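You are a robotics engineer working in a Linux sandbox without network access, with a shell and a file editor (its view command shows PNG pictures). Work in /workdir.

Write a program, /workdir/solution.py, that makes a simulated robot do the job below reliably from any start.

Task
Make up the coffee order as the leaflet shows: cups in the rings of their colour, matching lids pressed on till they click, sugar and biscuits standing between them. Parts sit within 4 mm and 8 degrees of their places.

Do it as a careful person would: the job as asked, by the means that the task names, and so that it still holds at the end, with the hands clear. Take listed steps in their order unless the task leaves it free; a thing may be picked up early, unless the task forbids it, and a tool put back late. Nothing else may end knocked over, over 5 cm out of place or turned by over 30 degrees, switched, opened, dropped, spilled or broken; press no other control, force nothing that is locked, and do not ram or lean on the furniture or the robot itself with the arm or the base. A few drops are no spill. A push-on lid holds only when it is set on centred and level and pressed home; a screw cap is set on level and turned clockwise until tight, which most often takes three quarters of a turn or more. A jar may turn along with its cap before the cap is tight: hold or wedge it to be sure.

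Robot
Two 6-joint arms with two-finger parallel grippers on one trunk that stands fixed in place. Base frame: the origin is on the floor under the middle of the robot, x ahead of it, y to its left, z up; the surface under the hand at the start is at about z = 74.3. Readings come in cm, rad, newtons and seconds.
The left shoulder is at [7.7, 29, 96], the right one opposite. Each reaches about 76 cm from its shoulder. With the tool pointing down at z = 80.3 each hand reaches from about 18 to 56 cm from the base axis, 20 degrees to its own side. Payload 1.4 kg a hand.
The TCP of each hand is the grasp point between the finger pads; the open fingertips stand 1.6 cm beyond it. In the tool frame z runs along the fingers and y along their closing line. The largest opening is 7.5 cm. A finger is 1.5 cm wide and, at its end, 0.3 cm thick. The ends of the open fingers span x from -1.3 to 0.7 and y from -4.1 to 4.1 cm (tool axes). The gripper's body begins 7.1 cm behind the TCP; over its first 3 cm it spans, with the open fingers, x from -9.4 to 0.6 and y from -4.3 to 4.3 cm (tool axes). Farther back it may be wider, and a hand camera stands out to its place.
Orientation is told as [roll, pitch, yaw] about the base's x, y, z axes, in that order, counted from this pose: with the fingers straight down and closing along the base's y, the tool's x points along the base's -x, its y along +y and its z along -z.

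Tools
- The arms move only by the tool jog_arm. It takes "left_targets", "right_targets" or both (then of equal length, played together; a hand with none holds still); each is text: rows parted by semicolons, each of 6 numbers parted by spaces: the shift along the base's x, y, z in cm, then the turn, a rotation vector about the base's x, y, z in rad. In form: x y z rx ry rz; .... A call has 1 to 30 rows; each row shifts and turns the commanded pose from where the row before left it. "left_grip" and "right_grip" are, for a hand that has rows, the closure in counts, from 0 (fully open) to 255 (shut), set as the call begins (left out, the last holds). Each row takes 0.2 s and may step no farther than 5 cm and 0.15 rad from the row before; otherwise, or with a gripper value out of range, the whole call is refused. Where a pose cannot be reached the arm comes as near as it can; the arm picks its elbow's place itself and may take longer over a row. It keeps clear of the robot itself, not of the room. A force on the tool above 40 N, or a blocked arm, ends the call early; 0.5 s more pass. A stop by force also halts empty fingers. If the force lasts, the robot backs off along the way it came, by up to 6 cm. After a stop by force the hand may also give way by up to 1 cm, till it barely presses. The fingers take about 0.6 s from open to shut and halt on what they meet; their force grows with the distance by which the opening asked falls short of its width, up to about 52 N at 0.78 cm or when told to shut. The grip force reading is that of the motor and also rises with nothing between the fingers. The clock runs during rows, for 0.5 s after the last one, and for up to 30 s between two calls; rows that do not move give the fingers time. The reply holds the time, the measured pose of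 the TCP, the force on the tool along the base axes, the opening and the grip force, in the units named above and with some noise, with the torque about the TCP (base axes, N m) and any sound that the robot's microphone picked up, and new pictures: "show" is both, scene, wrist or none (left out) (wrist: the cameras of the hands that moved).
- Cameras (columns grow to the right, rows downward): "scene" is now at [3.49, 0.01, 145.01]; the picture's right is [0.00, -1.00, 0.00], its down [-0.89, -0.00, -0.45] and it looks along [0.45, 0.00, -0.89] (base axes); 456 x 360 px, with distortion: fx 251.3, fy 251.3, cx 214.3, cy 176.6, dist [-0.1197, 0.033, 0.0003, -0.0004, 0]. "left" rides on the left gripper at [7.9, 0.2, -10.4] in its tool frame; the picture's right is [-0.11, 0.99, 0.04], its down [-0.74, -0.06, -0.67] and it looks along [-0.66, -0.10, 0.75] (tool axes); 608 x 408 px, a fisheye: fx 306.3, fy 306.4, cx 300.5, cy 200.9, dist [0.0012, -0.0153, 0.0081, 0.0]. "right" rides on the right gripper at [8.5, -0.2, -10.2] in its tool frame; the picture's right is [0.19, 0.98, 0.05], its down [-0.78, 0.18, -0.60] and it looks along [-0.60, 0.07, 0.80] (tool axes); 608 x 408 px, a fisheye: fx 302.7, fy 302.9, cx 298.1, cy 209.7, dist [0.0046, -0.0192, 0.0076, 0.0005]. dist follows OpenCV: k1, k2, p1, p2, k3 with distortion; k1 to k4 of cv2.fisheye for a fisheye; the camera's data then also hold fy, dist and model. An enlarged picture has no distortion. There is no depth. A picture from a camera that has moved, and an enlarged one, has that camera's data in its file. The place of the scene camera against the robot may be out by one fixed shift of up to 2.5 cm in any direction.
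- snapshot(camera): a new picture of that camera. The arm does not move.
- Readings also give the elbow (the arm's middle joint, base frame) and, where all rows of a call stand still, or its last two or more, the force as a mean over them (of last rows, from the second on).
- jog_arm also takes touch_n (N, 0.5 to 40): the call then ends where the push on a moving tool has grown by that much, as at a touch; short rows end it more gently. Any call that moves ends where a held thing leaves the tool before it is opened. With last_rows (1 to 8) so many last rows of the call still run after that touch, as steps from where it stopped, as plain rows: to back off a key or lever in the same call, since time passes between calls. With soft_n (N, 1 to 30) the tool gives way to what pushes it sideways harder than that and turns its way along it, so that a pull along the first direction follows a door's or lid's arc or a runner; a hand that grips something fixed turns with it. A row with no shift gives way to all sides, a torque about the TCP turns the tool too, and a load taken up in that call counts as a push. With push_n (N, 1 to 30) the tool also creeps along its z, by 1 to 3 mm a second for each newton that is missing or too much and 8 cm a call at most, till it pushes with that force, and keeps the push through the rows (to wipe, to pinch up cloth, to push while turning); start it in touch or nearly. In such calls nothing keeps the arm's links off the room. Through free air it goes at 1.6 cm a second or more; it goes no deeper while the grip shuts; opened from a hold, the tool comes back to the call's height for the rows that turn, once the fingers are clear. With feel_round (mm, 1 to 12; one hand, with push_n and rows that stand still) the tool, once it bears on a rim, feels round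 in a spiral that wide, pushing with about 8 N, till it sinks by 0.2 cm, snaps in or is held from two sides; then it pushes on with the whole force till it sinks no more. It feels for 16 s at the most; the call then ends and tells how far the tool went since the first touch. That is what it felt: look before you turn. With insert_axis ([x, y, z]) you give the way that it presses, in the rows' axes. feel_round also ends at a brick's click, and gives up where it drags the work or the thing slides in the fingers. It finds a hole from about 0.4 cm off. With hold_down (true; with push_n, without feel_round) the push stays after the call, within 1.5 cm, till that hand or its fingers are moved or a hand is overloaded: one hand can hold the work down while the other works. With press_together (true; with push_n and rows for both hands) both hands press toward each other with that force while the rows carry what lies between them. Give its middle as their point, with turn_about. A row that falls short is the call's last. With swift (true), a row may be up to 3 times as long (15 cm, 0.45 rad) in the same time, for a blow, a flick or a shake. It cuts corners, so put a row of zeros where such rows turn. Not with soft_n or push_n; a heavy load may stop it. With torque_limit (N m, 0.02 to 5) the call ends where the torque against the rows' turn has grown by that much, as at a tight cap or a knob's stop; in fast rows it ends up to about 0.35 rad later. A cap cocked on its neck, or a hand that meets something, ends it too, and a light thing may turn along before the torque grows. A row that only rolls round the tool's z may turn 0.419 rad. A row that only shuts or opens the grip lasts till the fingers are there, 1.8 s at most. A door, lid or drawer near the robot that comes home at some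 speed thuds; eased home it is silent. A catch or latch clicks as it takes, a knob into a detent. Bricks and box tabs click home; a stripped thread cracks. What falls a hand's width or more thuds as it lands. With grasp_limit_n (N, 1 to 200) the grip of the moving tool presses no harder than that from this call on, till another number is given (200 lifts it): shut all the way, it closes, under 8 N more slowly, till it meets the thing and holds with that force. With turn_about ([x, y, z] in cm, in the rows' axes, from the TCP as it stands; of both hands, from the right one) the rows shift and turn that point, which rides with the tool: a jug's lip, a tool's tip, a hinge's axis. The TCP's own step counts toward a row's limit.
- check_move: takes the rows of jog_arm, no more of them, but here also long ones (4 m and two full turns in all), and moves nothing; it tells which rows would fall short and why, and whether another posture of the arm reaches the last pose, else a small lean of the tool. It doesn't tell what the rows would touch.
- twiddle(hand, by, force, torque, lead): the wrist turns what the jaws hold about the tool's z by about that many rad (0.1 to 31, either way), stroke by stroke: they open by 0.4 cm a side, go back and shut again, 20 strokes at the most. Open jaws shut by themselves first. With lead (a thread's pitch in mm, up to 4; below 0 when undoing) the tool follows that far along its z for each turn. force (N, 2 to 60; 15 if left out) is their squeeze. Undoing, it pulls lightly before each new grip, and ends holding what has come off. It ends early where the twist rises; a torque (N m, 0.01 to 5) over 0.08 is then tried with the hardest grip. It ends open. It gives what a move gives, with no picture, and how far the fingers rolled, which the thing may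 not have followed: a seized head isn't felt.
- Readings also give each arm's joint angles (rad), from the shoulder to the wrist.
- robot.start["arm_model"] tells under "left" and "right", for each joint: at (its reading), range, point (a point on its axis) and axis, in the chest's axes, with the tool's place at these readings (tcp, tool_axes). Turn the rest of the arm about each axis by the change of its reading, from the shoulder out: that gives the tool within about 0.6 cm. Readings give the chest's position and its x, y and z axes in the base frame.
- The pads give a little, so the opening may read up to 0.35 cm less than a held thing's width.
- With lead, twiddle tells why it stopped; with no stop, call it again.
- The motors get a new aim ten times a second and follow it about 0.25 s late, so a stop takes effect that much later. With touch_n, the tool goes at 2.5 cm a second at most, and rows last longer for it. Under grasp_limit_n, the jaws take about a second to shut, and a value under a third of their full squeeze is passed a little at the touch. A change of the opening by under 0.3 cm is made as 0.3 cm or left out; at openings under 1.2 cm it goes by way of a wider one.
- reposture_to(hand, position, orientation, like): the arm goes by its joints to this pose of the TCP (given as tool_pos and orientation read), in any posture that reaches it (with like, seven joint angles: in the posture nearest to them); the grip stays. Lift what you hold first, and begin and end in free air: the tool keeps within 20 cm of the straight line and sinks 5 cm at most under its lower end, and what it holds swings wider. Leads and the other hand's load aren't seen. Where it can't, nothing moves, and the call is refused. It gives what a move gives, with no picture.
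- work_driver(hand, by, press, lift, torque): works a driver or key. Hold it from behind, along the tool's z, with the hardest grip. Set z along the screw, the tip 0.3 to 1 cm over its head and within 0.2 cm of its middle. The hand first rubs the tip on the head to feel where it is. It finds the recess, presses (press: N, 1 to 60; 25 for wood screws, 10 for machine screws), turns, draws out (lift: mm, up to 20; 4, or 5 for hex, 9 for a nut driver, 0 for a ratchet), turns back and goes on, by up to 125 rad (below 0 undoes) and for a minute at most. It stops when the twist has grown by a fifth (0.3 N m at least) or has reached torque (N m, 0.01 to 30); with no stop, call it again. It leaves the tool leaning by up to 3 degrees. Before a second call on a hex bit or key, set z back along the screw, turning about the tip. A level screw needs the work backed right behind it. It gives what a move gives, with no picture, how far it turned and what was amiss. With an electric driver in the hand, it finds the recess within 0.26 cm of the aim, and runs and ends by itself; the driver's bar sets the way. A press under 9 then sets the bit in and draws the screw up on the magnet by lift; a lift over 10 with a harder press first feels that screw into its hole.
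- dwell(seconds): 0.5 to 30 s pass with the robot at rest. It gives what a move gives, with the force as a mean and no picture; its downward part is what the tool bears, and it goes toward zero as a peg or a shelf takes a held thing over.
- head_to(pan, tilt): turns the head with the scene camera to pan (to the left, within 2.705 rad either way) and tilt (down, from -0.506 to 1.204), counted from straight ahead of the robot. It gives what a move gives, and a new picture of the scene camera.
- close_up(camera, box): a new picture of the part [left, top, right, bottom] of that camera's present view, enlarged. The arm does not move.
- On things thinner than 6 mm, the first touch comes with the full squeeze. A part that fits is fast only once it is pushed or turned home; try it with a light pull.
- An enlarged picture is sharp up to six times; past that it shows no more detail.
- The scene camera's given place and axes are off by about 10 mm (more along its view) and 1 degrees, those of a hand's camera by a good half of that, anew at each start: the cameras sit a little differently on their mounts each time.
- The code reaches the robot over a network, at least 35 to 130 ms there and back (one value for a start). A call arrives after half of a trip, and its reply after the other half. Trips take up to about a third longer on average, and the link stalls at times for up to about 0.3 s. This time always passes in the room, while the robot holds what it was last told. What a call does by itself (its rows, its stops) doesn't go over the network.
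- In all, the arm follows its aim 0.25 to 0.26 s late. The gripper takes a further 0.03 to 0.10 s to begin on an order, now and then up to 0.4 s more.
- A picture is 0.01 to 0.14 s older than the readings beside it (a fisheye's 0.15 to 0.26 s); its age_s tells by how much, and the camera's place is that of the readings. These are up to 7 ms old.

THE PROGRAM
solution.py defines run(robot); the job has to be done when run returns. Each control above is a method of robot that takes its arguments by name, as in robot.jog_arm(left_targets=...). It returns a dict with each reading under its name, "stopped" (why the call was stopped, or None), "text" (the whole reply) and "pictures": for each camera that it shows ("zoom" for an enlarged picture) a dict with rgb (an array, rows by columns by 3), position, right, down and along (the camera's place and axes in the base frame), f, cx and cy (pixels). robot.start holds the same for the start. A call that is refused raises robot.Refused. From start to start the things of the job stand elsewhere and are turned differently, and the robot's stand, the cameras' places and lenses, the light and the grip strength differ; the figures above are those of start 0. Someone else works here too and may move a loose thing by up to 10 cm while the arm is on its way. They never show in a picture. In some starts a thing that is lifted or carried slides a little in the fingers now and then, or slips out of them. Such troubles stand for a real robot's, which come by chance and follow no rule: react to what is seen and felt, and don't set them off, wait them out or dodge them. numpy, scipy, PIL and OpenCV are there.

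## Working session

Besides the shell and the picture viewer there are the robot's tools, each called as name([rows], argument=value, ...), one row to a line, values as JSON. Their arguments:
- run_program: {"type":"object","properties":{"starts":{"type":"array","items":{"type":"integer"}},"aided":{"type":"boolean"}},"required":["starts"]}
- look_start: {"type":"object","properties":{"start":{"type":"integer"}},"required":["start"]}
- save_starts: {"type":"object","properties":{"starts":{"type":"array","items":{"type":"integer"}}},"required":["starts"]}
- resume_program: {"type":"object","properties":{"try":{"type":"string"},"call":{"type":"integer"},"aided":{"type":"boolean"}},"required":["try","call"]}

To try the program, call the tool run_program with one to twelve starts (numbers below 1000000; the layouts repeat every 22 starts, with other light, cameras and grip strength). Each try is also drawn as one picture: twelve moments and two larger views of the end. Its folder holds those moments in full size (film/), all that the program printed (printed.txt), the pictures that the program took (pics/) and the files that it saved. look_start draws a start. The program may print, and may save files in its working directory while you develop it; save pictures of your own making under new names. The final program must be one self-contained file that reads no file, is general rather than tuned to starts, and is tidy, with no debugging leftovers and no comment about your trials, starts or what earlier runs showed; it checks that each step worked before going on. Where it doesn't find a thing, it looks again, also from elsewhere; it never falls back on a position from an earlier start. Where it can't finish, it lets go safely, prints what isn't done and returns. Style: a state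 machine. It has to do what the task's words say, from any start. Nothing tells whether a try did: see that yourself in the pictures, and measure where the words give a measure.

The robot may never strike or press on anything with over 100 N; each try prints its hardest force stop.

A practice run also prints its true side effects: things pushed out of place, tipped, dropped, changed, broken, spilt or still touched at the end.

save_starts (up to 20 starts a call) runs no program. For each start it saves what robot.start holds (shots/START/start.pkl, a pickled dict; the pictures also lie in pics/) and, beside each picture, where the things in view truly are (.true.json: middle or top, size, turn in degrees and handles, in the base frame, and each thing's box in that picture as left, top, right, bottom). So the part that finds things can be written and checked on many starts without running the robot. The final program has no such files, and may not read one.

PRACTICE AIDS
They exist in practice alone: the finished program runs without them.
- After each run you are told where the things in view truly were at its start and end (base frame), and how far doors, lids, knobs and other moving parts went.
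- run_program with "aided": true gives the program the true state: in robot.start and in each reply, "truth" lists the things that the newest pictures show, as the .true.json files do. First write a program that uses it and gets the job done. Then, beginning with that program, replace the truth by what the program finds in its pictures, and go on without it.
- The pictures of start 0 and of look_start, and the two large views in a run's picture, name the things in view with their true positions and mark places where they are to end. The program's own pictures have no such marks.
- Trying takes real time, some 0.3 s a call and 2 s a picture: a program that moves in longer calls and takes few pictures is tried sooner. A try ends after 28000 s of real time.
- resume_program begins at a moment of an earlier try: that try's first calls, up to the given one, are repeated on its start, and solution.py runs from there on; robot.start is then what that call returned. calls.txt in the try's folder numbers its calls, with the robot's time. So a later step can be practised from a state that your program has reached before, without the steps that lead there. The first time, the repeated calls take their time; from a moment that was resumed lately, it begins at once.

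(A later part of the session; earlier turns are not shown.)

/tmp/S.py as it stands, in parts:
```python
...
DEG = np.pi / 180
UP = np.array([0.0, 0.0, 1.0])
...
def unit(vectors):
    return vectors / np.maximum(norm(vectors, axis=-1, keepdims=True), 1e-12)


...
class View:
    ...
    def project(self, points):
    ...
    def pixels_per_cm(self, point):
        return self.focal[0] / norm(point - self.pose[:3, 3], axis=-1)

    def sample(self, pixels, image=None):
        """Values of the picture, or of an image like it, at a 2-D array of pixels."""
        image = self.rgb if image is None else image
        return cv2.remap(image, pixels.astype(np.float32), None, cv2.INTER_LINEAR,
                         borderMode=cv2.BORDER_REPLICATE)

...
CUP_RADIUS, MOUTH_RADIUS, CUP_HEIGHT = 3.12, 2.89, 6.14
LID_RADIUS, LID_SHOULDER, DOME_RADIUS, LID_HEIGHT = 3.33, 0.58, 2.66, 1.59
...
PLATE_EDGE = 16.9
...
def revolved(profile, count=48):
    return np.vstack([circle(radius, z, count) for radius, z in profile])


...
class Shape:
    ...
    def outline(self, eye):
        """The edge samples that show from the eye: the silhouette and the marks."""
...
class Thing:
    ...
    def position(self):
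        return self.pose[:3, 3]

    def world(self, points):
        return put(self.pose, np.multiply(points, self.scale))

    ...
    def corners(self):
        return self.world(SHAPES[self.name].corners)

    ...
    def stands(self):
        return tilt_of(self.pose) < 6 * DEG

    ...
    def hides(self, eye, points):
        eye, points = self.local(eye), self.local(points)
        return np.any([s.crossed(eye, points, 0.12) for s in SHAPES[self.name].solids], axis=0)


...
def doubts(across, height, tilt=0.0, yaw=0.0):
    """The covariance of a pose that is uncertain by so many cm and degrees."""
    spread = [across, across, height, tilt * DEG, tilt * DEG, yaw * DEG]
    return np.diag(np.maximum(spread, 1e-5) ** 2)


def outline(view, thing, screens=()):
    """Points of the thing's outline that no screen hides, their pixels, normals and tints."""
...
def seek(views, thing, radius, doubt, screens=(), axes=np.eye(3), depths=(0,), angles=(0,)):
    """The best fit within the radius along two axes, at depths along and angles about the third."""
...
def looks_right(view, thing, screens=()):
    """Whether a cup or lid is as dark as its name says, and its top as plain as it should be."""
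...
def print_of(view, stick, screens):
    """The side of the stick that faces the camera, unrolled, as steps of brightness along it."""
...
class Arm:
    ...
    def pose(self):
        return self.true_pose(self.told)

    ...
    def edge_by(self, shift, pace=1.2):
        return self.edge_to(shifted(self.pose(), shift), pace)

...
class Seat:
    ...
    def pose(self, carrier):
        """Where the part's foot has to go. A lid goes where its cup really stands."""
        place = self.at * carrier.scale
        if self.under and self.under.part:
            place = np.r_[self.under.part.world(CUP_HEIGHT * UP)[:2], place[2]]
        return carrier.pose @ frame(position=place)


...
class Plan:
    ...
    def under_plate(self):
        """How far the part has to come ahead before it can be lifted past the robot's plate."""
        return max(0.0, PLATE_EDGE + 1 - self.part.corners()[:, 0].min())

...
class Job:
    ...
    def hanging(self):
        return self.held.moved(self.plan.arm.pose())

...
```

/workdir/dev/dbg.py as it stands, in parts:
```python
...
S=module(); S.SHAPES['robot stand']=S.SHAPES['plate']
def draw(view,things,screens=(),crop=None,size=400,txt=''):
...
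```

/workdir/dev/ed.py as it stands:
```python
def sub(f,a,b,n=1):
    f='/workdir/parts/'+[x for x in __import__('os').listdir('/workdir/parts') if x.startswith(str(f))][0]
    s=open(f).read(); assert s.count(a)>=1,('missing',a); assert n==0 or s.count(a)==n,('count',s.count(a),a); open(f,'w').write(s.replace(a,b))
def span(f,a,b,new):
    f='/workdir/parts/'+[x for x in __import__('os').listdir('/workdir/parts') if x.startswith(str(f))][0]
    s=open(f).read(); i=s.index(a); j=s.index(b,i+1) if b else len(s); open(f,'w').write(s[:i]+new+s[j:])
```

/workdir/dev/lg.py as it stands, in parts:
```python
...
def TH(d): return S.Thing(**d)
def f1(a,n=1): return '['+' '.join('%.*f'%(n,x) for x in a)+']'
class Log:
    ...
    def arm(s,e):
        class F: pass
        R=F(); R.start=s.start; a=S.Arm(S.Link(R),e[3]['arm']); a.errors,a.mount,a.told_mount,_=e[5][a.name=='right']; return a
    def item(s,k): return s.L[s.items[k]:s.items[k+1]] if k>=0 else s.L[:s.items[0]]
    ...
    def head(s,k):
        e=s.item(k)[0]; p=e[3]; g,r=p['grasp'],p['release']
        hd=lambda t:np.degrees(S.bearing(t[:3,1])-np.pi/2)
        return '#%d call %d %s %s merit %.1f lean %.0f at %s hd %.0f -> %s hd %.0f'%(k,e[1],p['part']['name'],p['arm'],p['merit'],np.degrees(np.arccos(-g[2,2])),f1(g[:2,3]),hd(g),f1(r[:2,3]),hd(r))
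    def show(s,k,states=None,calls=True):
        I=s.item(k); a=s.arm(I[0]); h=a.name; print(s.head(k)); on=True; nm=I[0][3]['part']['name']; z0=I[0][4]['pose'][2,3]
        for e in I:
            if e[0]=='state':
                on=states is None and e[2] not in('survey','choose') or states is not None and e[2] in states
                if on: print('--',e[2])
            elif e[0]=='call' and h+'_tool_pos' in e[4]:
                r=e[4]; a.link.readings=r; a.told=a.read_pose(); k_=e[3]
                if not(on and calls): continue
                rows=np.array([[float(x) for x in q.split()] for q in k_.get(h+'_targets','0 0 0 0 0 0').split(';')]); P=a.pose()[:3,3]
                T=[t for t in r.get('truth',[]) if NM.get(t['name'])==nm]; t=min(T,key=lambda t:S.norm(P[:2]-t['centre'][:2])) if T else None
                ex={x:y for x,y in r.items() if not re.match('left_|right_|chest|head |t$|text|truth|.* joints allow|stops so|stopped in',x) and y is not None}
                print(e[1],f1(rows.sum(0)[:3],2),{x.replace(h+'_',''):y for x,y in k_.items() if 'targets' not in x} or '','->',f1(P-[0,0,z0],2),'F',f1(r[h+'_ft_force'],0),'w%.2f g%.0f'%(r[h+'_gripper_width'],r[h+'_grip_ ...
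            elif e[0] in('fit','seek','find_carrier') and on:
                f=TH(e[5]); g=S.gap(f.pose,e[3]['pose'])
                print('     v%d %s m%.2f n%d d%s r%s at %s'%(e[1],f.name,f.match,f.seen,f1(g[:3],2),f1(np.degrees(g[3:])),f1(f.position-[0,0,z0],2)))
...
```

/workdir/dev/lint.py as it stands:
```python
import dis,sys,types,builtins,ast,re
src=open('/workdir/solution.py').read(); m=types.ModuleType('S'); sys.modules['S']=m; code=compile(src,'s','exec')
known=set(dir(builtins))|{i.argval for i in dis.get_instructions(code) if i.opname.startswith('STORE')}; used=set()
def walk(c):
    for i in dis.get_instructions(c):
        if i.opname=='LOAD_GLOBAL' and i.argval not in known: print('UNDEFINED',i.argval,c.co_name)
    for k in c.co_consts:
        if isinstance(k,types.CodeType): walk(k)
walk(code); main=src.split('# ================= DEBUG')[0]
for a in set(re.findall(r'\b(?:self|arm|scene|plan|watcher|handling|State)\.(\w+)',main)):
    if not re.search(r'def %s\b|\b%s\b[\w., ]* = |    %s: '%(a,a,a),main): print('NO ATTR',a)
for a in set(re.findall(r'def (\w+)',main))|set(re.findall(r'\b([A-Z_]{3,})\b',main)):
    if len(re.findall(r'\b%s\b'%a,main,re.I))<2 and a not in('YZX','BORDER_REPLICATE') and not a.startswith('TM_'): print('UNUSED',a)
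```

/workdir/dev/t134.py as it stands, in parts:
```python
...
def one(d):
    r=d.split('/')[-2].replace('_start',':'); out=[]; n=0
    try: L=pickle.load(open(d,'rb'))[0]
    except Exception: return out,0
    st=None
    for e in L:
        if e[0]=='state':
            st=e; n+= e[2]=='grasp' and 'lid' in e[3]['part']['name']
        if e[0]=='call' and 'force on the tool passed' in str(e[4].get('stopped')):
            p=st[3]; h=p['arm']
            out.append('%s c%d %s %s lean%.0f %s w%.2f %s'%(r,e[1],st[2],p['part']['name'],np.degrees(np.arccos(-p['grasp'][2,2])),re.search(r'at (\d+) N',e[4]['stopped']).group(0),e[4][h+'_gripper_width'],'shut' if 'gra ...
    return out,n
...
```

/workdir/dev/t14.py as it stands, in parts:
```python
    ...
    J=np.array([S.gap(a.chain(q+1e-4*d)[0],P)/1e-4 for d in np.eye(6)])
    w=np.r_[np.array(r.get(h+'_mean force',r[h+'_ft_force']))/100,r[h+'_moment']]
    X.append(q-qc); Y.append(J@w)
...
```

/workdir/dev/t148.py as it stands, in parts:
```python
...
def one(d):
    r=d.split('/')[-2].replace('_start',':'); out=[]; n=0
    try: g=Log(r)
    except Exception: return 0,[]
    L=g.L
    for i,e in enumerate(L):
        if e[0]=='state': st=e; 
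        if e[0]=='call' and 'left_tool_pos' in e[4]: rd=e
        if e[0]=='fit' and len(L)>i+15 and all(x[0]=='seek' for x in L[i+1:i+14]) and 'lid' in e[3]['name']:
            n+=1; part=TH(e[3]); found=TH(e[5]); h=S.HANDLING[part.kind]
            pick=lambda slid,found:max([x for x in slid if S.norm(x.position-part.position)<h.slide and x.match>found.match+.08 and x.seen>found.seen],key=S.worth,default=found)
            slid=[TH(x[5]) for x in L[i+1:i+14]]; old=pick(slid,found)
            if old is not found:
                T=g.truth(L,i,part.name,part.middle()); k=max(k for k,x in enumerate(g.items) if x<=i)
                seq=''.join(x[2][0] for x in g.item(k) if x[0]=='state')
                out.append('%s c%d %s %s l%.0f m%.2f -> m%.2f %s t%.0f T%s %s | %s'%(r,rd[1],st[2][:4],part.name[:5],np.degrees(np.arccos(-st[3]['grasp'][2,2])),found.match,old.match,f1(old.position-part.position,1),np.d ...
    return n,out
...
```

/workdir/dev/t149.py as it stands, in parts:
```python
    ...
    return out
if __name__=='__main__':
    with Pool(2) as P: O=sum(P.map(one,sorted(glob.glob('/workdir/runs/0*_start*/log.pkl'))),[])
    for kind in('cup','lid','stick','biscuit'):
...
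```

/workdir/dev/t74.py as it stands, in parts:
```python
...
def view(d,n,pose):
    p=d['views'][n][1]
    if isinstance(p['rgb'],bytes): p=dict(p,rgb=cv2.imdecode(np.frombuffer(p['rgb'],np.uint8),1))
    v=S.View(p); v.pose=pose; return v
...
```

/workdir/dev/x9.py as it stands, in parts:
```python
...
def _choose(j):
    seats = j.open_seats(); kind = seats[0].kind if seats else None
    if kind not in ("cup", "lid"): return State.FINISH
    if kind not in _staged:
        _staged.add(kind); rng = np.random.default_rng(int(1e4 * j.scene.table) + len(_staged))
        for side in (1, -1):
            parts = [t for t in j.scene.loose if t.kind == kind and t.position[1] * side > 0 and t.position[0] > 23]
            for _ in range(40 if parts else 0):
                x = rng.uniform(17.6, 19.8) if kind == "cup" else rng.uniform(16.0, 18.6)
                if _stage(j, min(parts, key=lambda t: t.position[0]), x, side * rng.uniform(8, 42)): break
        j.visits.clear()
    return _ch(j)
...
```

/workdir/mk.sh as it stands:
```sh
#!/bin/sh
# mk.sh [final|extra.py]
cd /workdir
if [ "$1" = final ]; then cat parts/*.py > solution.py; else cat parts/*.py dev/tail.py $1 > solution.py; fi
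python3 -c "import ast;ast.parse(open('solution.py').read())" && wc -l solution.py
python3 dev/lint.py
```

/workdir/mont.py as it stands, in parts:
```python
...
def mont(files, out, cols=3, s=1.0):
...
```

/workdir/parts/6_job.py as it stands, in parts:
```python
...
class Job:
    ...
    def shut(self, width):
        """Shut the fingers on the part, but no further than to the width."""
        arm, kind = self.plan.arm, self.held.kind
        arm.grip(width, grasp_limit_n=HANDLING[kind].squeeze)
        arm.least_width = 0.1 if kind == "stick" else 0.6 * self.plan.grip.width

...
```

```bash
cd /workdir/dev && export OMP_NUM_THREADS=1 && python - <<'E'
from ed import sub,span
sub(2,'PLATE_EDGE = 16.9\n','PLATE_EDGE, PLATE_BOTTOM = 16.9, 81.0\n')
sub(2,'(PLATE_EDGE, 81), (9, 70)','(PLATE_EDGE, PLATE_BOTTOM), (9, 70)')
span(2,'def looks_right(','def print_of(','''def looks_right(view, thing, screens=()):
    """Whether a cup or lid is as dark as its name says, and its top as plain as it should be.
    A cup's colour shows only low on its wall, and so not from straight above."""
    eye, (points, pixels, normals, _) = view.pose[:3, 3], outline(view, thing, screens)
    if thing.kind == "cup" and unit(eye - thing.position)[2] > np.cos(18 * DEG):
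        return False
    top, low, black = (CUP_HEIGHT - 0.5, 0.25, 0.3) if thing.kind == "cup" else (LID_HEIGHT, 1, 0.8)
    steps = normals * view.pixels_per_cm(thing.position)
    inside, outside = view.sample(np.array([pixels - 0.3 * steps, pixels + 1.2 * steps])).mean(2)
    shade = np.median(inside[points[:, 2] <= np.quantile(points[:, 2], low)]) / np.median(outside)
    disc = thing.world(revolved([(0.6, top), (1.2, top), (1.8, top)], 12))
    for screen in screens:
        disc = disc[~screen.hides(eye, disc)]
    if len(disc) < 6 or (shade < black) != ("black" in thing.name):
        return False
    return np.ptp(np.quantile(view.sample(view.project(disc)[None]).mean(2), (0.1, 0.9))) < 50


''')
sub(6,'''SEARCH_POSTS = [(26, 34, 24, 0.5, 0), (32, 26, 24, 0.0, 0), (26, 26, 18, 0.0, -24),
                (28, 16, 24, -0.5, 0)]''','''SEARCH_POSTS = [(26, 34, 24, 0.5, 0), (26, 38, 18, 0.0, -24), (32, 26, 24, 0.0, 0),
                (26, 14, 18, 0.0, -24), (28, 16, 24, -0.5, 0)]''')
sub(6,'''        """The part as it hangs in the fingers; it may have slid along their faces. A stick's
        sides fit at any height, so its foot is also sought lower down."""''','''        """The part as it hangs in the fingers; it may have slid along their faces and, unless it
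        is a lid held by its dome, turned. A stick's sides fit at any height, so its foot is also
        sought lower down."""''')
sub(6,'''        slid = [seek(views, part, handling.slide, doubts(0.3, 0.3, 4, yaw), screens, faces,
                     depths=(-0.15, 0, 0.15), angles=[angle * DEG]) for angle in range(-24, 25, 4)]
''','''        swing = 0 if part.kind == "lid" and self.plan.part.stands() else 24
        slid = [seek(views, part, handling.slide, doubts(0.3, 0.3, swing / 6, yaw), screens, faces,
                     depths=(-0.15, 0, 0.15), angles=[angle * DEG])
                for angle in range(-swing, swing + 1, 4)]
''')
sub(6,'''            arm.edge_by(1.2 * UP, pace=0.4)
            arm.edge_by((plan.under_plate() + 0.5, 0, 0))
''','''            arm.edge_by(max(PLATE_BOTTOM - 1.6 - plan.part.top(), 0.5) * up, pace=0.4)
            arm.edge_by((under_plate(self.hanging()) + 0.5, 0, 0))
''')
sub(6,'if plan.under_plate():','if under_plate(plan.part):')
sub(4,'''    def under_plate(self):
        """How far the part has to come ahead before it can be lifted past the robot's plate."""
        return max(0.0, PLATE_EDGE + 1 - self.part.corners()[:, 0].min())

''','')
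sub(4,'not self.under_plate() else','not under_plate(self.part) else')
sub(4,'''@dataclass
class Plan:''','''def under_plate(part):
    """How far the part has to come ahead before it can be lifted past the robot's plate."""
    return max(0.0, PLATE_EDGE + 1 - part.corners()[:, 0].min())


@dataclass
class Plan:''')
E
python t117.py 33 34 35 | head -20; cd .. && sed -i 's/rng.uniform(17.6, 19.8) if kind == "cup" else rng.uniform(16.0, 18.6)/rng.uniform(18.2, 21) if kind == "cup" else rng.uniform(16.8, 20)/' dev/x9.py && ./mk.sh dev/x9.py
```

```text
033:317 c44 m0.61 4.3s 
033:317 c135 m0.59 4.0s 
033:320 c1464 m0.80 3.6s -sugar stick[37.8 30.0]
033:322 c433 m0.75 3.9s +sugar stick[71.3 -18.7] -sugar stick[72.3 -19.0]
035:448 c42 m0.77 3.9s +white cup[27.1 -17.1]
2356 solution.py
NO ATTR mean
UNUSED ZYZ
UNUSED MORPH_CLOSE
UNUSED MORPH_OPEN
UNUSED INTER_LINEAR
```

run_program(starts=[0,22,4,312,444,532], aided=true)

```text
start 0: the program ran to its end; ended at 1395 s after 667 calls; force stops 1, the hardest at 41 N; side effects: none; picture: runs/040_start0/film.png
truly, at the start (base frame, cm): cup carrier middle [36.4, -2.5, 75.8], turned -16.0 degrees; black piccolo cup middle [26.2, 21.5, 77.4], turned -111.0 degrees; black piccolo cup middle [38.2, 18.6, 77.4], turned -131.0 degrees; white piccolo cup middle [30.1, -21.4, 77.4], turned -76.0 degrees; white piccolo cup middle [40.7, -23.2, 77.4], turned -111.0 degrees; wrapped biscuit middle [55.5, 23.0, 78.6], turned 103.0 degrees; sugar stick middle [54.1, 29.0, 78.7]; wrapped biscuit middle [54.0, -27.8, 78.6], turned 73.0 degrees; sugar stick middle [53.1, -33.9, 78.7]; black piccolo lid middle [34.5, 34.2, 75.1], turned -78.0 degrees; black piccolo lid middle [45.3, 30.6, 75.1], turned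 -50.0 degrees; white piccolo lid middle [25.1, -34.5, 75.1], turned -20.0 degrees; white piccolo lid middle [36.5, -37.2, 75.1], turned 7.0 degrees; sugar caddy middle [54.8, 25.8, 75.6], turned -77.0 degrees; sugar caddy middle [53.6, -30.7, 75.6], turned -99.0 degrees; leaflet middle [67.3, -2.8, 87.7], turned -99.0 degrees
truly, at the end (base frame, cm): cup carrier middle [36.6, -2.5, 75.8], turned -16.0 degrees; black piccolo cup middle [27.6, -4.9, 77.9], turned -68.0 degrees; black piccolo cup middle [30.1, 4.2, 77.9], turned -172.0 degrees; white piccolo cup middle [19.6, -23.2, 77.5], turned -108.0 degrees; white piccolo cup middle [43.0, -9.2, 77.9], turned -93.0 degrees; wrapped biscuit middle [55.5, 23.0, 78.6], turned 103.0 degrees; sugar stick middle [54.1, 29.0, 78.7]; wrapped biscuit middle [54.0, -27.8, 78.6], turned 73.0 degrees; sugar stick middle [53.1, -33.9, 78.7]; black piccolo lid middle [27.6, -4.9, 81.3], turned 173.0 degrees; black piccolo lid middle [30.1, 4.2, 81.3], turned -103.0 degrees; white piccolo lid middle [43.0, -9.2, 81.3], turned 82.0 degrees; white piccolo lid middle [18.0, -36.3, 75.1], turned 119.0 degrees
staged black cup 19.3 30.2; staged white cup 19.4 -23.1; staged black lid 19.1 23.9; staged white lid 19.5 -34.1; Not done: white cup, white lid, sugar stick, sugar stick, biscuit, biscuit
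calls 667 views 238 real 2031 cpu 405

start 22: the program ran to its end; ended at 1026 s after 607 calls; force stops 0; side effects: none; picture: runs/040_start22/film.png
truly, at the start (base frame, cm): cup carrier middle [36.4, -2.5, 75.8], turned -16.0 degrees; black piccolo cup middle [26.2, 21.5, 77.4], turned -111.0 degrees; black piccolo cup middle [38.2, 18.6, 77.4], turned -131.0 degrees; white piccolo cup middle [30.1, -21.4, 77.4], turned -76.0 degrees; white piccolo cup middle [40.7, -23.2, 77.4], turned -111.0 degrees; wrapped biscuit middle [55.5, 23.0, 78.6], turned 103.0 degrees; sugar stick middle [54.1, 29.0, 78.7]; wrapped biscuit middle [54.0, -27.8, 78.6], turned 73.0 degrees; sugar stick middle [53.1, -33.9, 78.7]; black piccolo lid middle [34.5, 34.2, 75.1], turned -78.0 degrees; black piccolo lid middle [45.3, 30.6, 75.1], turned -50.0 degrees; white piccolo lid middle [25.1, -34.5, 75.1], turned -20.0 degrees; white piccolo lid middle [36.5, -37.2, 75.1], turned 7.0 degrees; sugar caddy middle [54.8, 25.8, 75.6], turned -77.0 degrees; sugar caddy middle [53.6, -30.7, 75.6], turned -99.0 degrees; leaflet middle [67.3, -2.8, 87.7], turned -99.0 degrees
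truly, at the end (base frame, cm): cup carrier middle [36.5, -2.5, 75.8], turned -16.0 degrees; black piccolo cup middle [27.5, -4.9, 77.9], turned -80.0 degrees; black piccolo cup middle [30.1, 4.1, 77.9], turned -174.0 degrees; white piccolo cup middle [45.4, 0.1, 77.9], turned -156.0 degrees; white piccolo cup middle [43.0, -9.1, 77.9], turned -93.0 degrees; wrapped biscuit middle [55.5, 23.0, 78.6], turned 103.0 degrees; sugar stick middle [54.1, 29.0, 78.7]; wrapped biscuit middle [54.0, -27.8, 78.6], turned 73.0 degrees; sugar stick middle [53.1, -33.9, 78.7]; black piccolo lid middle [27.5, -4.9, 81.3], turned -147.0 degrees; black piccolo lid middle [30.1, 4.1, 81.3], turned -100.0 degrees; white piccolo lid middle [45.4, 0.1, 81.3], turned -84.0 degrees; white piccolo lid middle [43.0, -9.1, 81.3], turned 45.0 degrees; sugar caddy middle [53.6, -30.7, 75.6], turned -99.0 degrees
staged black cup 19.3 33.2; staged white cup 19.0 -20.4; staged black lid 19.5 19.8; staged white lid 18.1 -25.2; Not done: sugar stick, sugar stick, biscuit, biscuit
calls 607 views 196 real 1479 cpu 157

start 4: the program ran to its end; ended at 1258 s after 692 calls; force stops 1, the hardest at 40 N; side effects: none; picture: runs/040_start4/film.png
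truly, at the start (base frame, cm): cup carrier middle [33.3, 2.5, 75.9], turned -115.0 degrees; black piccolo cup middle [31.3, 21.9, 77.5], turned -101.0 degrees; black piccolo cup middle [39.0, 22.6, 77.5], turned -105.0 degrees; white piccolo cup middle [24.7, -18.9, 77.5], turned 180.0 degrees; white piccolo cup middle [49.6, -16.5, 77.5], turned -111.0 degrees; wrapped biscuit middle [52.6, 22.5, 78.6], turned 108.0 degrees; sugar stick middle [50.6, 28.1, 78.7]; wrapped biscuit middle [52.8, -26.4, 78.6], turned 111.0 degrees; sugar stick middle [54.8, -31.9, 78.7]; black piccolo lid middle [31.3, 34.6, 75.2], turned -51.0 degrees; black piccolo lid middle [42.8, 34.0, 75.2], turned -155.0 degrees; white piccolo lid middle [23.8, -35.2, 75.2], turned 24.0 degrees; white piccolo lid middle [38.3, -27.7, 75.2], turned -6.0 degrees; sugar caddy middle [51.7, 25.1, 75.7], turned -70.0 degrees; sugar caddy middle [53.8, -29.0, 75.7], turned -69.0 degrees; leaflet middle [66.1, -1.1, 86.8], turned -88.0 degrees
truly, at the end (base frame, cm): cup carrier middle [33.4, 2.5, 75.9], turned -116.0 degrees; black piccolo cup middle [32.5, 11.6, 77.9], turned 24.0 degrees; black piccolo cup middle [41.1, 7.4, 77.9], turned -131.0 degrees; white piccolo cup middle [25.9, -2.3, 77.9], turned 95.0 degrees; white piccolo cup middle [34.2, -6.6, 77.9], turned -87.0 degrees; wrapped biscuit middle [52.6, 22.5, 78.6], turned 108.0 degrees; sugar stick middle [50.6, 28.1, 78.7]; wrapped biscuit middle [52.8, -26.4, 78.6], turned 111.0 degrees; sugar stick middle [54.8, -31.9, 78.7]; black piccolo lid middle [32.5, 11.6, 81.3], turned -78.0 degrees; black piccolo lid middle [41.1, 7.4, 81.3], turned 170.0 degrees; white piccolo lid middle [34.2, -6.6, 81.3], turned 101.0 degrees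; white piccolo lid middle [25.9, -2.3, 81.3], turned 43.0 degrees
staged black cup 18.3 23.9; staged white cup 18.6 -11.5; staged black lid 17.4 41.2; staged white lid 17.5 -15.7; Not done: sugar stick, sugar stick, biscuit, biscuit
calls 692 views 228 real 1860 cpu 229

start 312: the program ran to its end; ended at 1030 s after 593 calls; force stops 0; side effects: none; picture: runs/040_start312/film.png
truly, at the start (base frame, cm): cup carrier middle [33.3, 2.5, 75.9], turned -115.0 degrees; black piccolo cup middle [31.3, 21.9, 77.5], turned -101.0 degrees; black piccolo cup middle [39.0, 22.6, 77.5], turned -105.0 degrees; white piccolo cup middle [24.7, -18.9, 77.5], turned 180.0 degrees; white piccolo cup middle [49.6, -16.5, 77.5], turned -111.0 degrees; wrapped biscuit middle [52.6, 22.5, 78.6], turned 108.0 degrees; sugar stick middle [50.6, 28.1, 78.7]; wrapped biscuit middle [52.8, -26.4, 78.6], turned 111.0 degrees; sugar stick middle [54.8, -31.9, 78.7]; black piccolo lid middle [31.3, 34.6, 75.2], turned -51.0 degrees; black piccolo lid middle [42.8, 34.0, 75.2], turned -155.0 degrees; white piccolo lid middle [23.8, -35.2, 75.2], turned 24.0 degrees; white piccolo lid middle [38.3, -27.7, 75.2], turned -6.0 degrees; sugar caddy middle [53.8, -29.0, 75.7], turned -69.0 degrees; leaflet middle [66.1, -1.1, 86.8], turned -88.0 degrees; sugar caddy middle [51.7, 25.1, 75.7], turned -70.0 degrees
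truly, at the end (base frame, cm): cup carrier middle [33.5, 2.5, 75.9], turned -115.0 degrees; black piccolo cup middle [32.7, 11.4, 77.9], turned -129.0 degrees; black piccolo cup middle [41.0, 7.5, 77.9], turned -127.0 degrees; white piccolo cup middle [25.8, -2.5, 77.9], turned -138.0 degrees; white piccolo cup middle [34.4, -6.4, 77.9], turned -92.0 degrees; wrapped biscuit middle [52.6, 22.5, 78.6], turned 108.0 degrees; sugar stick middle [50.6, 28.1, 78.7]; wrapped biscuit middle [52.8, -26.4, 78.6], turned 111.0 degrees; sugar stick middle [54.8, -31.9, 78.7]; black piccolo lid middle [32.7, 11.4, 81.3], turned -61.0 degrees; black piccolo lid middle [41.0, 7.5, 81.3], turned 173.0 degrees; white piccolo lid middle [25.8, -2.5, 81.3], turned 51.0 degrees; white piccolo lid middle [34.4, -6.4, 81.3], turned 27.0 degrees
staged black cup 20.8 19.0; staged white cup 20.8 -18.6; staged black lid 17.3 13.2; staged white lid 18.0 -30.3; Not done: sugar stick, sugar stick, biscuit, biscuit
calls 593 views 187 real 1497 cpu 149

start 444: the program ran to its end; ended at 1292 s after 690 calls; force stops 0; side effects: none; picture: runs/040_start444/film.png
truly, at the start (base frame, cm): cup carrier middle [33.3, 2.5, 75.9], turned -115.0 degrees; black piccolo cup middle [31.3, 21.9, 77.5], turned -101.0 degrees; black piccolo cup middle [39.0, 22.6, 77.5], turned -105.0 degrees; white piccolo cup middle [24.7, -18.9, 77.5], turned 180.0 degrees; white piccolo cup middle [49.6, -16.5, 77.5], turned -111.0 degrees; wrapped biscuit middle [52.6, 22.5, 78.6], turned 108.0 degrees; sugar stick middle [50.6, 28.1, 78.7]; wrapped biscuit middle [52.8, -26.4, 78.6], turned 111.0 degrees; sugar stick middle [54.8, -31.9, 78.7]; black piccolo lid middle [31.3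, 34.6, 75.2], turned -51.0 degrees; black piccolo lid middle [42.8, 34.0, 75.2], turned -155.0 degrees; white piccolo lid middle [23.8, -35.2, 75.2], turned 24.0 degrees; white piccolo lid middle [38.3, -27.7, 75.2], turned -6.0 degrees; sugar caddy middle [51.7, 25.1, 75.7], turned -70.0 degrees; sugar caddy middle [53.8, -29.0, 75.7], turned -69.0 degrees; leaflet middle [66.1, -1.1, 86.8], turned -88.0 degrees
truly, at the end (base frame, cm): cup carrier middle [33.5, 2.5, 75.9], turned -116.0 degrees; black piccolo cup middle [32.7, 11.5, 77.9], turned -109.0 degrees; black piccolo cup middle [41.1, 7.5, 77.9], turned -128.0 degrees; white piccolo cup middle [25.9, -2.5, 77.9], turned 89.0 degrees; white piccolo cup middle [34.3, -6.4, 77.9], turned -81.0 degrees; wrapped biscuit middle [52.6, 22.5, 78.6], turned 108.0 degrees; sugar stick middle [50.6, 28.1, 78.7]; wrapped biscuit middle [52.8, -26.4, 78.6], turned 111.0 degrees; sugar stick middle [54.8, -31.9, 78.7]; black piccolo lid middle [32.7, 11.5, 81.3], turned -104.0 degrees; black piccolo lid middle [41.1, 7.5, 81.3], turned 164.0 degrees; white piccolo lid middle [25.9, -2.5, 81.3], turned 132.0 degrees; white piccolo lid middle [34.3, -6.4, 81.3], turned 27.0 degrees
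staged black cup 20.0 32.8; staged white cup 19.8 -11.3; staged black lid 18.7 40.6; staged white lid 17.6 -20.6; Not done: sugar stick, sugar stick, biscuit, biscuit
calls 690 views 234 real 1906 cpu 303

start 532: the program ran to its end; ended at 1041 s after 599 calls; force stops 0; side effects: none; picture: runs/040_start532/film.png
truly, at the start (base frame, cm): cup carrier middle [33.3, 2.5, 75.9], turned -115.0 degrees; black piccolo cup middle [31.3, 21.9, 77.5], turned -101.0 degrees; black piccolo cup middle [39.0, 22.6, 77.5], turned -105.0 degrees; white piccolo cup middle [24.7, -18.9, 77.5], turned 180.0 degrees; white piccolo cup middle [49.6, -16.5, 77.5], turned -111.0 degrees; wrapped biscuit middle [52.6, 22.5, 78.6], turned 108.0 degrees; sugar stick middle [50.6, 28.1, 78.7]; wrapped biscuit middle [52.8, -26.4, 78.6], turned 111.0 degrees; sugar stick middle [54.8, -31.9, 78.7]; black piccolo lid middle [31.3, 34.6, 75.2], turned -51.0 degrees; black piccolo lid middle [42.8, 34.0, 75.2], turned -155.0 degrees; white piccolo lid middle [23.8, -35.2, 75.2], turned 24.0 degrees; white piccolo lid middle [38.3, -27.7, 75.2], turned -6.0 degrees; sugar caddy middle [51.7, 25.1, 75.7], turned -70.0 degrees; sugar caddy middle [53.8, -29.0, 75.7], turned -69.0 degrees; leaflet middle [66.1, -1.1, 86.8], turned -88.0 degrees
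truly, at the end (base frame, cm): cup carrier middle [33.5, 2.5, 75.9], turned -115.0 degrees; black piccolo cup middle [32.5, 11.5, 77.9], turned -172.0 degrees; black piccolo cup middle [40.9, 7.6, 77.9], turned -130.0 degrees; white piccolo cup middle [25.8, -2.6, 77.9], turned 85.0 degrees; white piccolo cup middle [34.3, -6.5, 77.9], turned -83.0 degrees; wrapped biscuit middle [52.6, 22.5, 78.6], turned 108.0 degrees; sugar stick middle [50.6, 28.1, 78.7]; wrapped biscuit middle [52.8, -26.4, 78.6], turned 111.0 degrees; sugar stick middle [54.8, -31.9, 78.7]; black piccolo lid middle [32.5, 11.5, 81.3], turned -62.0 degrees; black piccolo lid middle [40.9, 7.6, 81.3], turned 162.0 degrees; white piccolo lid middle [25.8, -2.6, 81.3], turned 102.0 degrees; white piccolo lid middle [34.3, -6.5, 81.3], turned 27.0 degrees
staged black cup 20.8 30.9; staged white cup 20.0 -12.4; staged black lid 19.4 30.5; staged white lid 19.1 -32.8; Not done: sugar stick, sugar stick, biscuit, biscuit
calls 599 views 189 real 1488 cpu 157
```

```bash
cd /workdir/dev && export OMP_NUM_THREADS=1 && python t144.py 40 | cut -c1-190; python - <<'E'
from lg import *
for r in ('40:0','40:4'):
    g=Log(r); print('==',r)
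    for k in range(len(g.items)-1):
        I=g.item(k); st=''.join({'approach':'a','grasp':'g','carry':'c','measure':'m','check':'C','put_back':'P','aim':'A','insert':'I','release':'R','back_off':'B','trace':'t','search':'s','comb':'o','peek':'k'}.get(e[2],'') for e in I if e[0]=='state')
        ev=[]
        for e in I:
            if e[0]=='state': s=e[2]
            if e[0]=='call' and (e[4].get('stopped') or e[4].get('heard') not in(None,'snap')): ev.append((e[1],s,e[4].get('heard') or str(e[4].get('stopped'))[:40]))
        if ev or st not in('agcmAI','agcmAIRC','agcmAIRCk','agcmAIRCsk'): print(g.head(k),'seat' if I[0][3]['seat'] is not None else '',st,ev or '')
g=Log('40:0'); ims=[]
for e in g.L:
    if e[0]=='scan' and e[3]['name']=='white cup' and len(ims)<15:
        v=g.view(e); sc=[TH(t) for t in e[4]]
        for s,t in e[5]:
            t=TH(t)
            if S.norm(t.position[:2]-(19.6,-23.2))<2.5:
                ims.append(draw(v,[t],sc,crop=2.2,size=240,txt='v%d %.2f m%.2f %s'%(e[1],s,t.match,S.looks_right(v,t,sc))))
mont(ims,'/workdir/v/a.png',5)
E
```

```text
== 040:0
  peek c481 v179 white lid right m1.0 l6 at [21.3 -24.2] moved [-0.36 0.91 -0.00] match 0.16 B  None
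  peek c489 v183 white lid right m1.0 l6 at [21.3 -34.2] moved [-0.74 0.71 -0.01] match 0.68 agBt  None
  peek c614 v223 black lid left m0.7 l12 at [18.8 23.9] moved [-0.38 0.14 0.10] match 0.94 agcmAAIRC  ('[0.00 0.02 -0.07]', '1.00')
== 040:22
  peek c281 v105 near cup right m1.0 l6 at [18.9 -20.4] moved [-0.19 -0.00 0.17] match 0.92 agcmAIRC  ('[0.07 0.03 -0.01]', '0.98')
  peek c492 v164 black lid left m0.8 l6 at [19.3 19.8] moved [-0.35 0.09 0.06] match 0.90 agcmAIRC  ('[0.19 0.03 0.02]', '1.00')
  peek c561 v185 white lid right m0.2 l24 at [17.7 -25.4] moved [-0.31 0.06 0.01] match 0.76 agcmAIRC  ('[0.09 0.02 0.07]', '0.92')
== 040:312
  peek c162 v59 near cup right m1.6 l10 at [20.4 -18.5] moved [-0.49 0.07 0.21] match 0.90 agcmAIRC  ('[0.37 0.02 -0.09]', '0.96')
  peek c251 v89 near cup left m1.6 l10 at [20.6 19.0] moved [-0.48 0.03 0.25] match 0.90 agcmAIRC  ('[0.31 0.02 -0.15]', '0.97')
  peek c482 v155 white lid right m0.2 l24 at [17.7 -30.2] moved [-0.26 0.20 0.00] match 0.75 agcmAIRC  ('[-0.07 -0.02 0.07]', '1.00')
  peek c548 v176 black lid left m0.5 l18 at [17.2 13.2] moved [0.19 0.19 0.06] match 0.87 agcmAIRC  ('[-0.02 0.02 -0.15]', '1.00')
== 040:4
  peek c233 v84 near cup left m0.7 l12 at [19.8 23.3] moved [0.11 0.07 0.18] match 0.91 agcmAIRC  ('[0.11 0.02 -0.09]', '0.92')
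  peek c302 v108 near cup left m1.2 l0 at [20.1 -11.2] moved [0.39 0.01 0.06] match 0.81 agcmAIRC  ('[0.10 -0.02 0.17]', '0.99')
  peek c539 v178 white lid left m0.7 l12 at [18.3 -15.4] moved [0.57 -0.11 0.02] match 1.00 aB [(543, 'approach', None, 'None')] None
  peek c572 v192 black lid left m0.7 l12 at [17.4 41.5] moved [0.08 -0.02 0.05] match 0.90 agcmAIRC [(582, 'grasp', None, 'stopped in row 1 (left hand): the force on the too')] ('[0.01 -0.01
  peek c638 v213 white lid right m0.7 l12 at [17.8 -15.3] moved [0.07 -0.06 0.05] match 0.83 agcmAAIRC  ('[0.14 0.01 -0.06]', '0.95')
== 040:444
  peek c375 v146 near cup left m1.2 l0 at [19.9 -11.3] moved [0.15 -0.17 0.16] match 0.98 agcmAIRC  ('[0.01 -0.02 0.22]', '0.98')
  peek c536 v189 black lid left m1.1 l0 at [18.5 40.5] moved [-0.52 0.07 0.07] match 0.60 agcmAIRC  ('[0.29 0.04 0.04]', '1.00')
  peek c645 v223 white lid right m0.9 l6 at [17.5 -20.5] moved [0.00 0.16 0.00] match 0.76 agcmAIRC  ('[0.16 0.02 0.10]', '0.95')
== 040:532
  peek c217 v77 near cup left m1.0 l6 at [20.7 23.6] moved [-0.03 0.10 0.25] match 0.91 agcmAIRC  ('[0.06 0.10 -0.20]', '0.96')
  peek c284 v101 near cup left m1.2 l0 at [20.1 -12.4] moved [0.42 -0.05 0.15] match 1.00 agcmAIRC  ('[0.02 -0.03 0.18]', '0.97')
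  peek c488 v157 black lid left m0.5 l18 at [19.2 30.5] moved [-0.49 0.05 0.05] match 0.76 agcmAIRC  ('[-0.03 0.01 0.03]', '1.00')
  peek c555 v178 white lid right m0.6 l12 at [19.0 -32.7] moved [-0.39 0.05 0.06] match 0.78 agcmAIRC  ('[0.17 0.07 -0.12]', '0.54')
== 40:0
#3 call 156 white cup right merit 2.0 lean 20 at [40.7 -22.9] hd 14 -> [42.6 -9.1] hd 33 seat agcmAIRCs 
#4 call 222 black cup left merit 0.0 lean 29 at [19.1 30.2] hd 5 -> [27.6 -4.7] hd 9 seat agcmAIRCsos 
#5 call 348 white cup right merit 2.0 lean 20 at [49.3 -26.3] hd 1 -> [45.0 -0.1] hd 33 seat aBso 
#7 call 447 white lid right merit 0.7 lean 12 at [37.4 -36.9] hd -14 -> [22.4 -33.8] hd 24  agcmAIkBk [(473, 'insert', 'stopped in row 4 (right hand): the force')]
#8 call 491 white lid right merit 1.0 lean 6 at [21.7 -34.1] hd 11 -> [43.1 -9.0] hd -3 seat agBt 
#10 call 563 black lid left merit 2.0 lean 20 at [44.6 30.7] hd 2 -> [29.8 4.6] hd -51 seat agcmAAIRCk 
#11 call 616 black lid left merit 0.7 lean 12 at [19.4 24.0] hd 14 -> [27.6 -5.4] hd -99 seat agcmAAIRC 
== 40:4
#9 call 464 white lid right merit 2.0 lean 20 at [39.0 -28.0] hd 4 -> [26.6 -2.9] hd 52 seat agcmAAIRCsk 
#10 call 542 white lid left merit 0.7 lean 12 at [18.9 -15.3] hd 4 -> [34.8 -7.1] hd -140 seat aBsk 
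#11 call 574 black lid left merit 0.7 lean 12 at [18.0 41.5] hd 1 -> [34.1 11.1] hd -32 seat agcmAIRCsk [(582, 'grasp', 'stopped in row 1 (left hand): the force ')]
#12 call 640 white lid right merit 0.7 lean 12 at [18.4 -15.2] hd 5 -> [35.8 -6.6] hd 16 seat agcmAAIRC 
```

View /workdir/v/a.png

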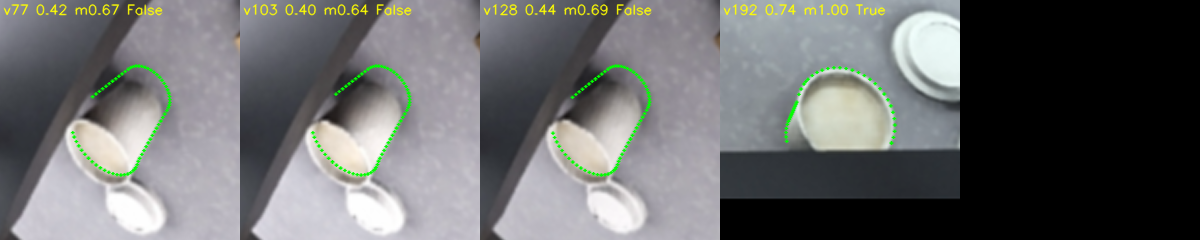

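```bash
cd /workdir/dev && export OMP_NUM_THREADS=1 && cat > t150.py <<'E'
from lg import *
from multiprocessing import Pool
def one(d):
    r=d.split('/')[-2].replace('_start',':'); out=[]; n=0
    try: g=Log(r)
    except Exception: return 0,[]
    C=[]
    for e in g.L:
        if e[0]=='state': st=e
        if e[0]=='call' and e[2]=='jog_arm': C.append((e,st))
    for i,(e,st) in enumerate(C):
        if 'grasp_limit_n' in e[3]:
            n+=1
            if 'force on the tool' in str(e[4].get('stopped')):
                h=st[3]['arm']; out.append('%s c%d %s %s'%(r,e[1],st[3]['part']['name'],e[4]['stopped'][:85]))
                for x,_ in C[i-2:i+2]:
                    q=x[4]; out.append('    t%.1f %s F%s w%.2f g%.0f mean%s'%(q['t'],f1(q[h+'_tool_pos'],2),f1(q[h+'_ft_force']),q[h+'_gripper_width'],q[h+'_grip_force'],q.get(h+'_mean force')))
    return n,out
if __name__=='__main__':
    N=0
    with Pool(2) as P:
        for n,o in P.imap(one,sorted(glob.glob('/workdir/runs/0*_start*/log.pkl'))):
            N+=n
            for x in o: print(x)
    print(N)
E
python t150.py; python - <<'E'
from lg import *
g=Log('40:0'); g.show(7,states=('aim','insert')); g.show(8,states=('grasp',))
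E
```

```text
018:110 c275 white lid stopped in row 1 (right hand): the force on the tool passed its limit at 40 N (the re
    t404.8 [24.48 -33.96 76.78] F[0.0 -0.5 0.7] w6.30 g0 mean[-0.42, 0.04, 1.44]
    t406.1 [24.64 -34.03 76.57] F[-0.3 0.5 1.9] w6.30 g0 mean[-0.17, 0.24, 3.01]
    t406.9 [24.62 -34.04 76.61] F[1.1 0.0 0.1] w6.01 g0 mean[-0.28, 0.39, 4.88]
    t409.4 [24.65 -34.07 76.64] F[0.4 0.4 0.6] w5.42 g9 mean[-0.08, 0.07, 0.13]
024:227 c320 black lid stopped in row 1 (left hand): the force on the tool passed its limit at 40 N (the rea
    t513.1 [31.20 36.44 76.63] F[-0.1 -0.2 0.3] w6.32 g0 mean[-0.88, -0.02, 1.34]
    t514.5 [31.24 36.46 76.43] F[0.2 -0.5 -0.7] w6.32 g0 mean[0.93, 0.46, 1.09]
    t515.4 [31.30 36.62 76.51] F[3.4 0.5 -1.1] w5.49 g0 mean[-0.27, -1.13, 3.97]
    t517.0 [31.29 36.58 76.51] F[-0.2 -1.0 3.0] w5.33 g8 mean[0.04, -0.2, 1.29]
034:452 c284 white lid stopped in row 1 (right hand): the force on the tool passed its limit at 40 N (the re
    t448.0 [28.85 -33.63 77.04] F[0.3 0.3 0.1] w6.34 g0 mean[0.29, 0.12, 1.47]
    t449.4 [28.85 -33.64 76.84] F[0.8 1.1 1.5] w6.34 g0 mean[0.56, -0.03, 1.72]
    t450.8 [28.82 -33.67 76.84] F[-0.7 0.4 0.7] w5.41 g0 mean[1.46, 0.93, 1.25]
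    t452.6 [28.81 -33.68 76.84] F[0.6 0.2 -1.2] w5.18 g16 mean[0.46, 0.1, -0.11]
039:312 c670 white lid stopped in row 1 (right hand): the force on the tool passed its limit at 40 N (the re
    t1212.7 [30.50 -25.13 76.92] F[0.8 0.4 1.3] w6.30 g0 mean[0.56, 0.01, 1.78]
    t1214.1 [30.40 -25.16 76.65] F[-0.3 -0.5 0.8] w6.30 g0 mean[-1.04, -0.06, 1.65]
    t1215.0 [30.43 -25.13 76.72] F[-0.5 -0.4 -0.8] w6.00 g0 mean[-0.94, 0.28, 3.0]
    t1217.2 [30.42 -25.13 76.72] F[0.2 0.5 -0.6] w5.30 g10 mean[0.09, -0.07, -0.08]
040:4 c582 black lid stopped in row 1 (left hand): the force on the tool passed its limit at 40 N (the rea
    t1061.0 [17.19 40.91 77.81] F[0.0 0.2 0.4] w6.29 g0 mean[0.77, -0.19, 1.25]
    t1062.4 [17.03 40.84 77.26] F[0.1 0.4 0.3] w6.29 g0 mean[0.17, 0.09, 1.58]
    t1063.4 [16.99 40.81 77.30] F[-0.4 -1.2 -1.1] w5.75 g0 mean[1.71, 0.87, 2.1]
    t1065.5 [16.99 40.82 77.30] F[-1.2 0.4 0.6] w5.24 g13 mean[-0.75, -0.31, 0.12]
2149
#7 call 447 white lid right merit 0.7 lean 12 at [37.4 -36.9] hd -14 -> [22.4 -33.8] hd 24
-- aim
464 [-0.20 0.04 -4.45]  -> [22.33 -33.78 7.87] F [-2 0 0] w5.40 g12 T[21.7 -34.2 80.4]0 
465 [0.12 -0.03 -1.98]  -> [22.53 -33.78 5.98] F [1 -1 0] w5.40 g11 T[22.0 -34.2 78.5]1 
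466 [-0.12 -0.03 -1.41]  -> [22.26 -33.92 4.61] F [-0 1 0] w5.40 g11 T[21.7 -34.3 77.1]0 
467 [0.47 0.25 -0.57]  -> [22.55 -33.78 4.17] F [-1 0 3] w5.40 g11 T[22.0 -34.2 76.7]2 
468 [-0.38 -0.10 -0.81]  -> [22.58 -33.87 4.07] F [-1 1 11] w5.40 g11 T[21.9 -34.3 76.6]4 
469 [-0.12 0.18 -1.28]  -> [22.51 -33.91 3.90] F [1 5 24] w5.38 g10 T[21.8 -34.4 76.5]5 
470 [0.23 -0.01 1.07]  -> [22.50 -33.92 3.97] F [1 2 11] w5.38 g10 T[21.8 -34.4 76.5]5 
471 [-2.46 0.03 -0.12]  -> [22.03 -34.05 3.77] F [4 3 13] w5.35 g9 T[21.6 -34.5 76.1]19 
-- insert
472 [-2.31 0.40 -1.61]  -> [21.64 -34.02 3.47] F [6 5 28] w5.35 g9 T[21.6 -34.6 76.1]17 {'right hand out of reach, approached as far as the arm can': "row 4 (row 4: the arm would meet the robot's body; short by 0.4 cm and 0.0 rad)"}
473 [-0.12 0.00 -0.62]  -> [21.52 -34.37 3.85] F [0 0 1] w5.35 g8 T[21.1 -34.9 76.2]14 {'stopped': 'stopped in row 4 (right hand): the force on the tool passed its limit at 41 N (the readings are from after the stop); the commanded pose is now the measured one'}
474 [0.00 0.00 0.00]  -> [21.62 -34.32 3.79] F [1 -0 3] w5.35 g10 T[21.1 -34.9 76.2]14 
475 [0.00 0.00 0.00] {'grip': 39} -> [21.58 -34.22 3.72] F [-1 -0 2] w6.36 g0 T[21.1 -34.8 76.0]16 
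476 [0.95 1.34 8.04]  -> [22.44 -32.85 11.17] F [-0 -1 -1] w6.36 g0 T[21.1 -34.7 76.0]16 
477 [-0.02 -0.01 2.85]  -> [22.51 -32.83 14.08] F [0 -1 -2] w6.36 g0 T[21.1 -34.7 76.0]16 
#8 call 491 white lid right merit 1.0 lean 6 at [21.7 -34.1] hd 11 -> [43.1 -9.0] hd -3
-- grasp
497 [-0.12 -0.15 -1.00]  -> [21.81 -34.18 2.77] F [1 1 1] w6.26 g0 T[20.6 -34.8 76.7]31 
498 [-0.03 -0.01 -0.29]  -> [21.75 -34.21 2.50] F [-0 -0 0] w6.26 g0 T[20.4 -34.8 76.6]28 
499 [0.00 0.00 0.00] {'grasp_limit_n': 12, 'grip': 255} -> [21.70 -34.20 2.40] F [1 1 1] w0.00 g0 T[25.6 -33.3 75.1]0 
```

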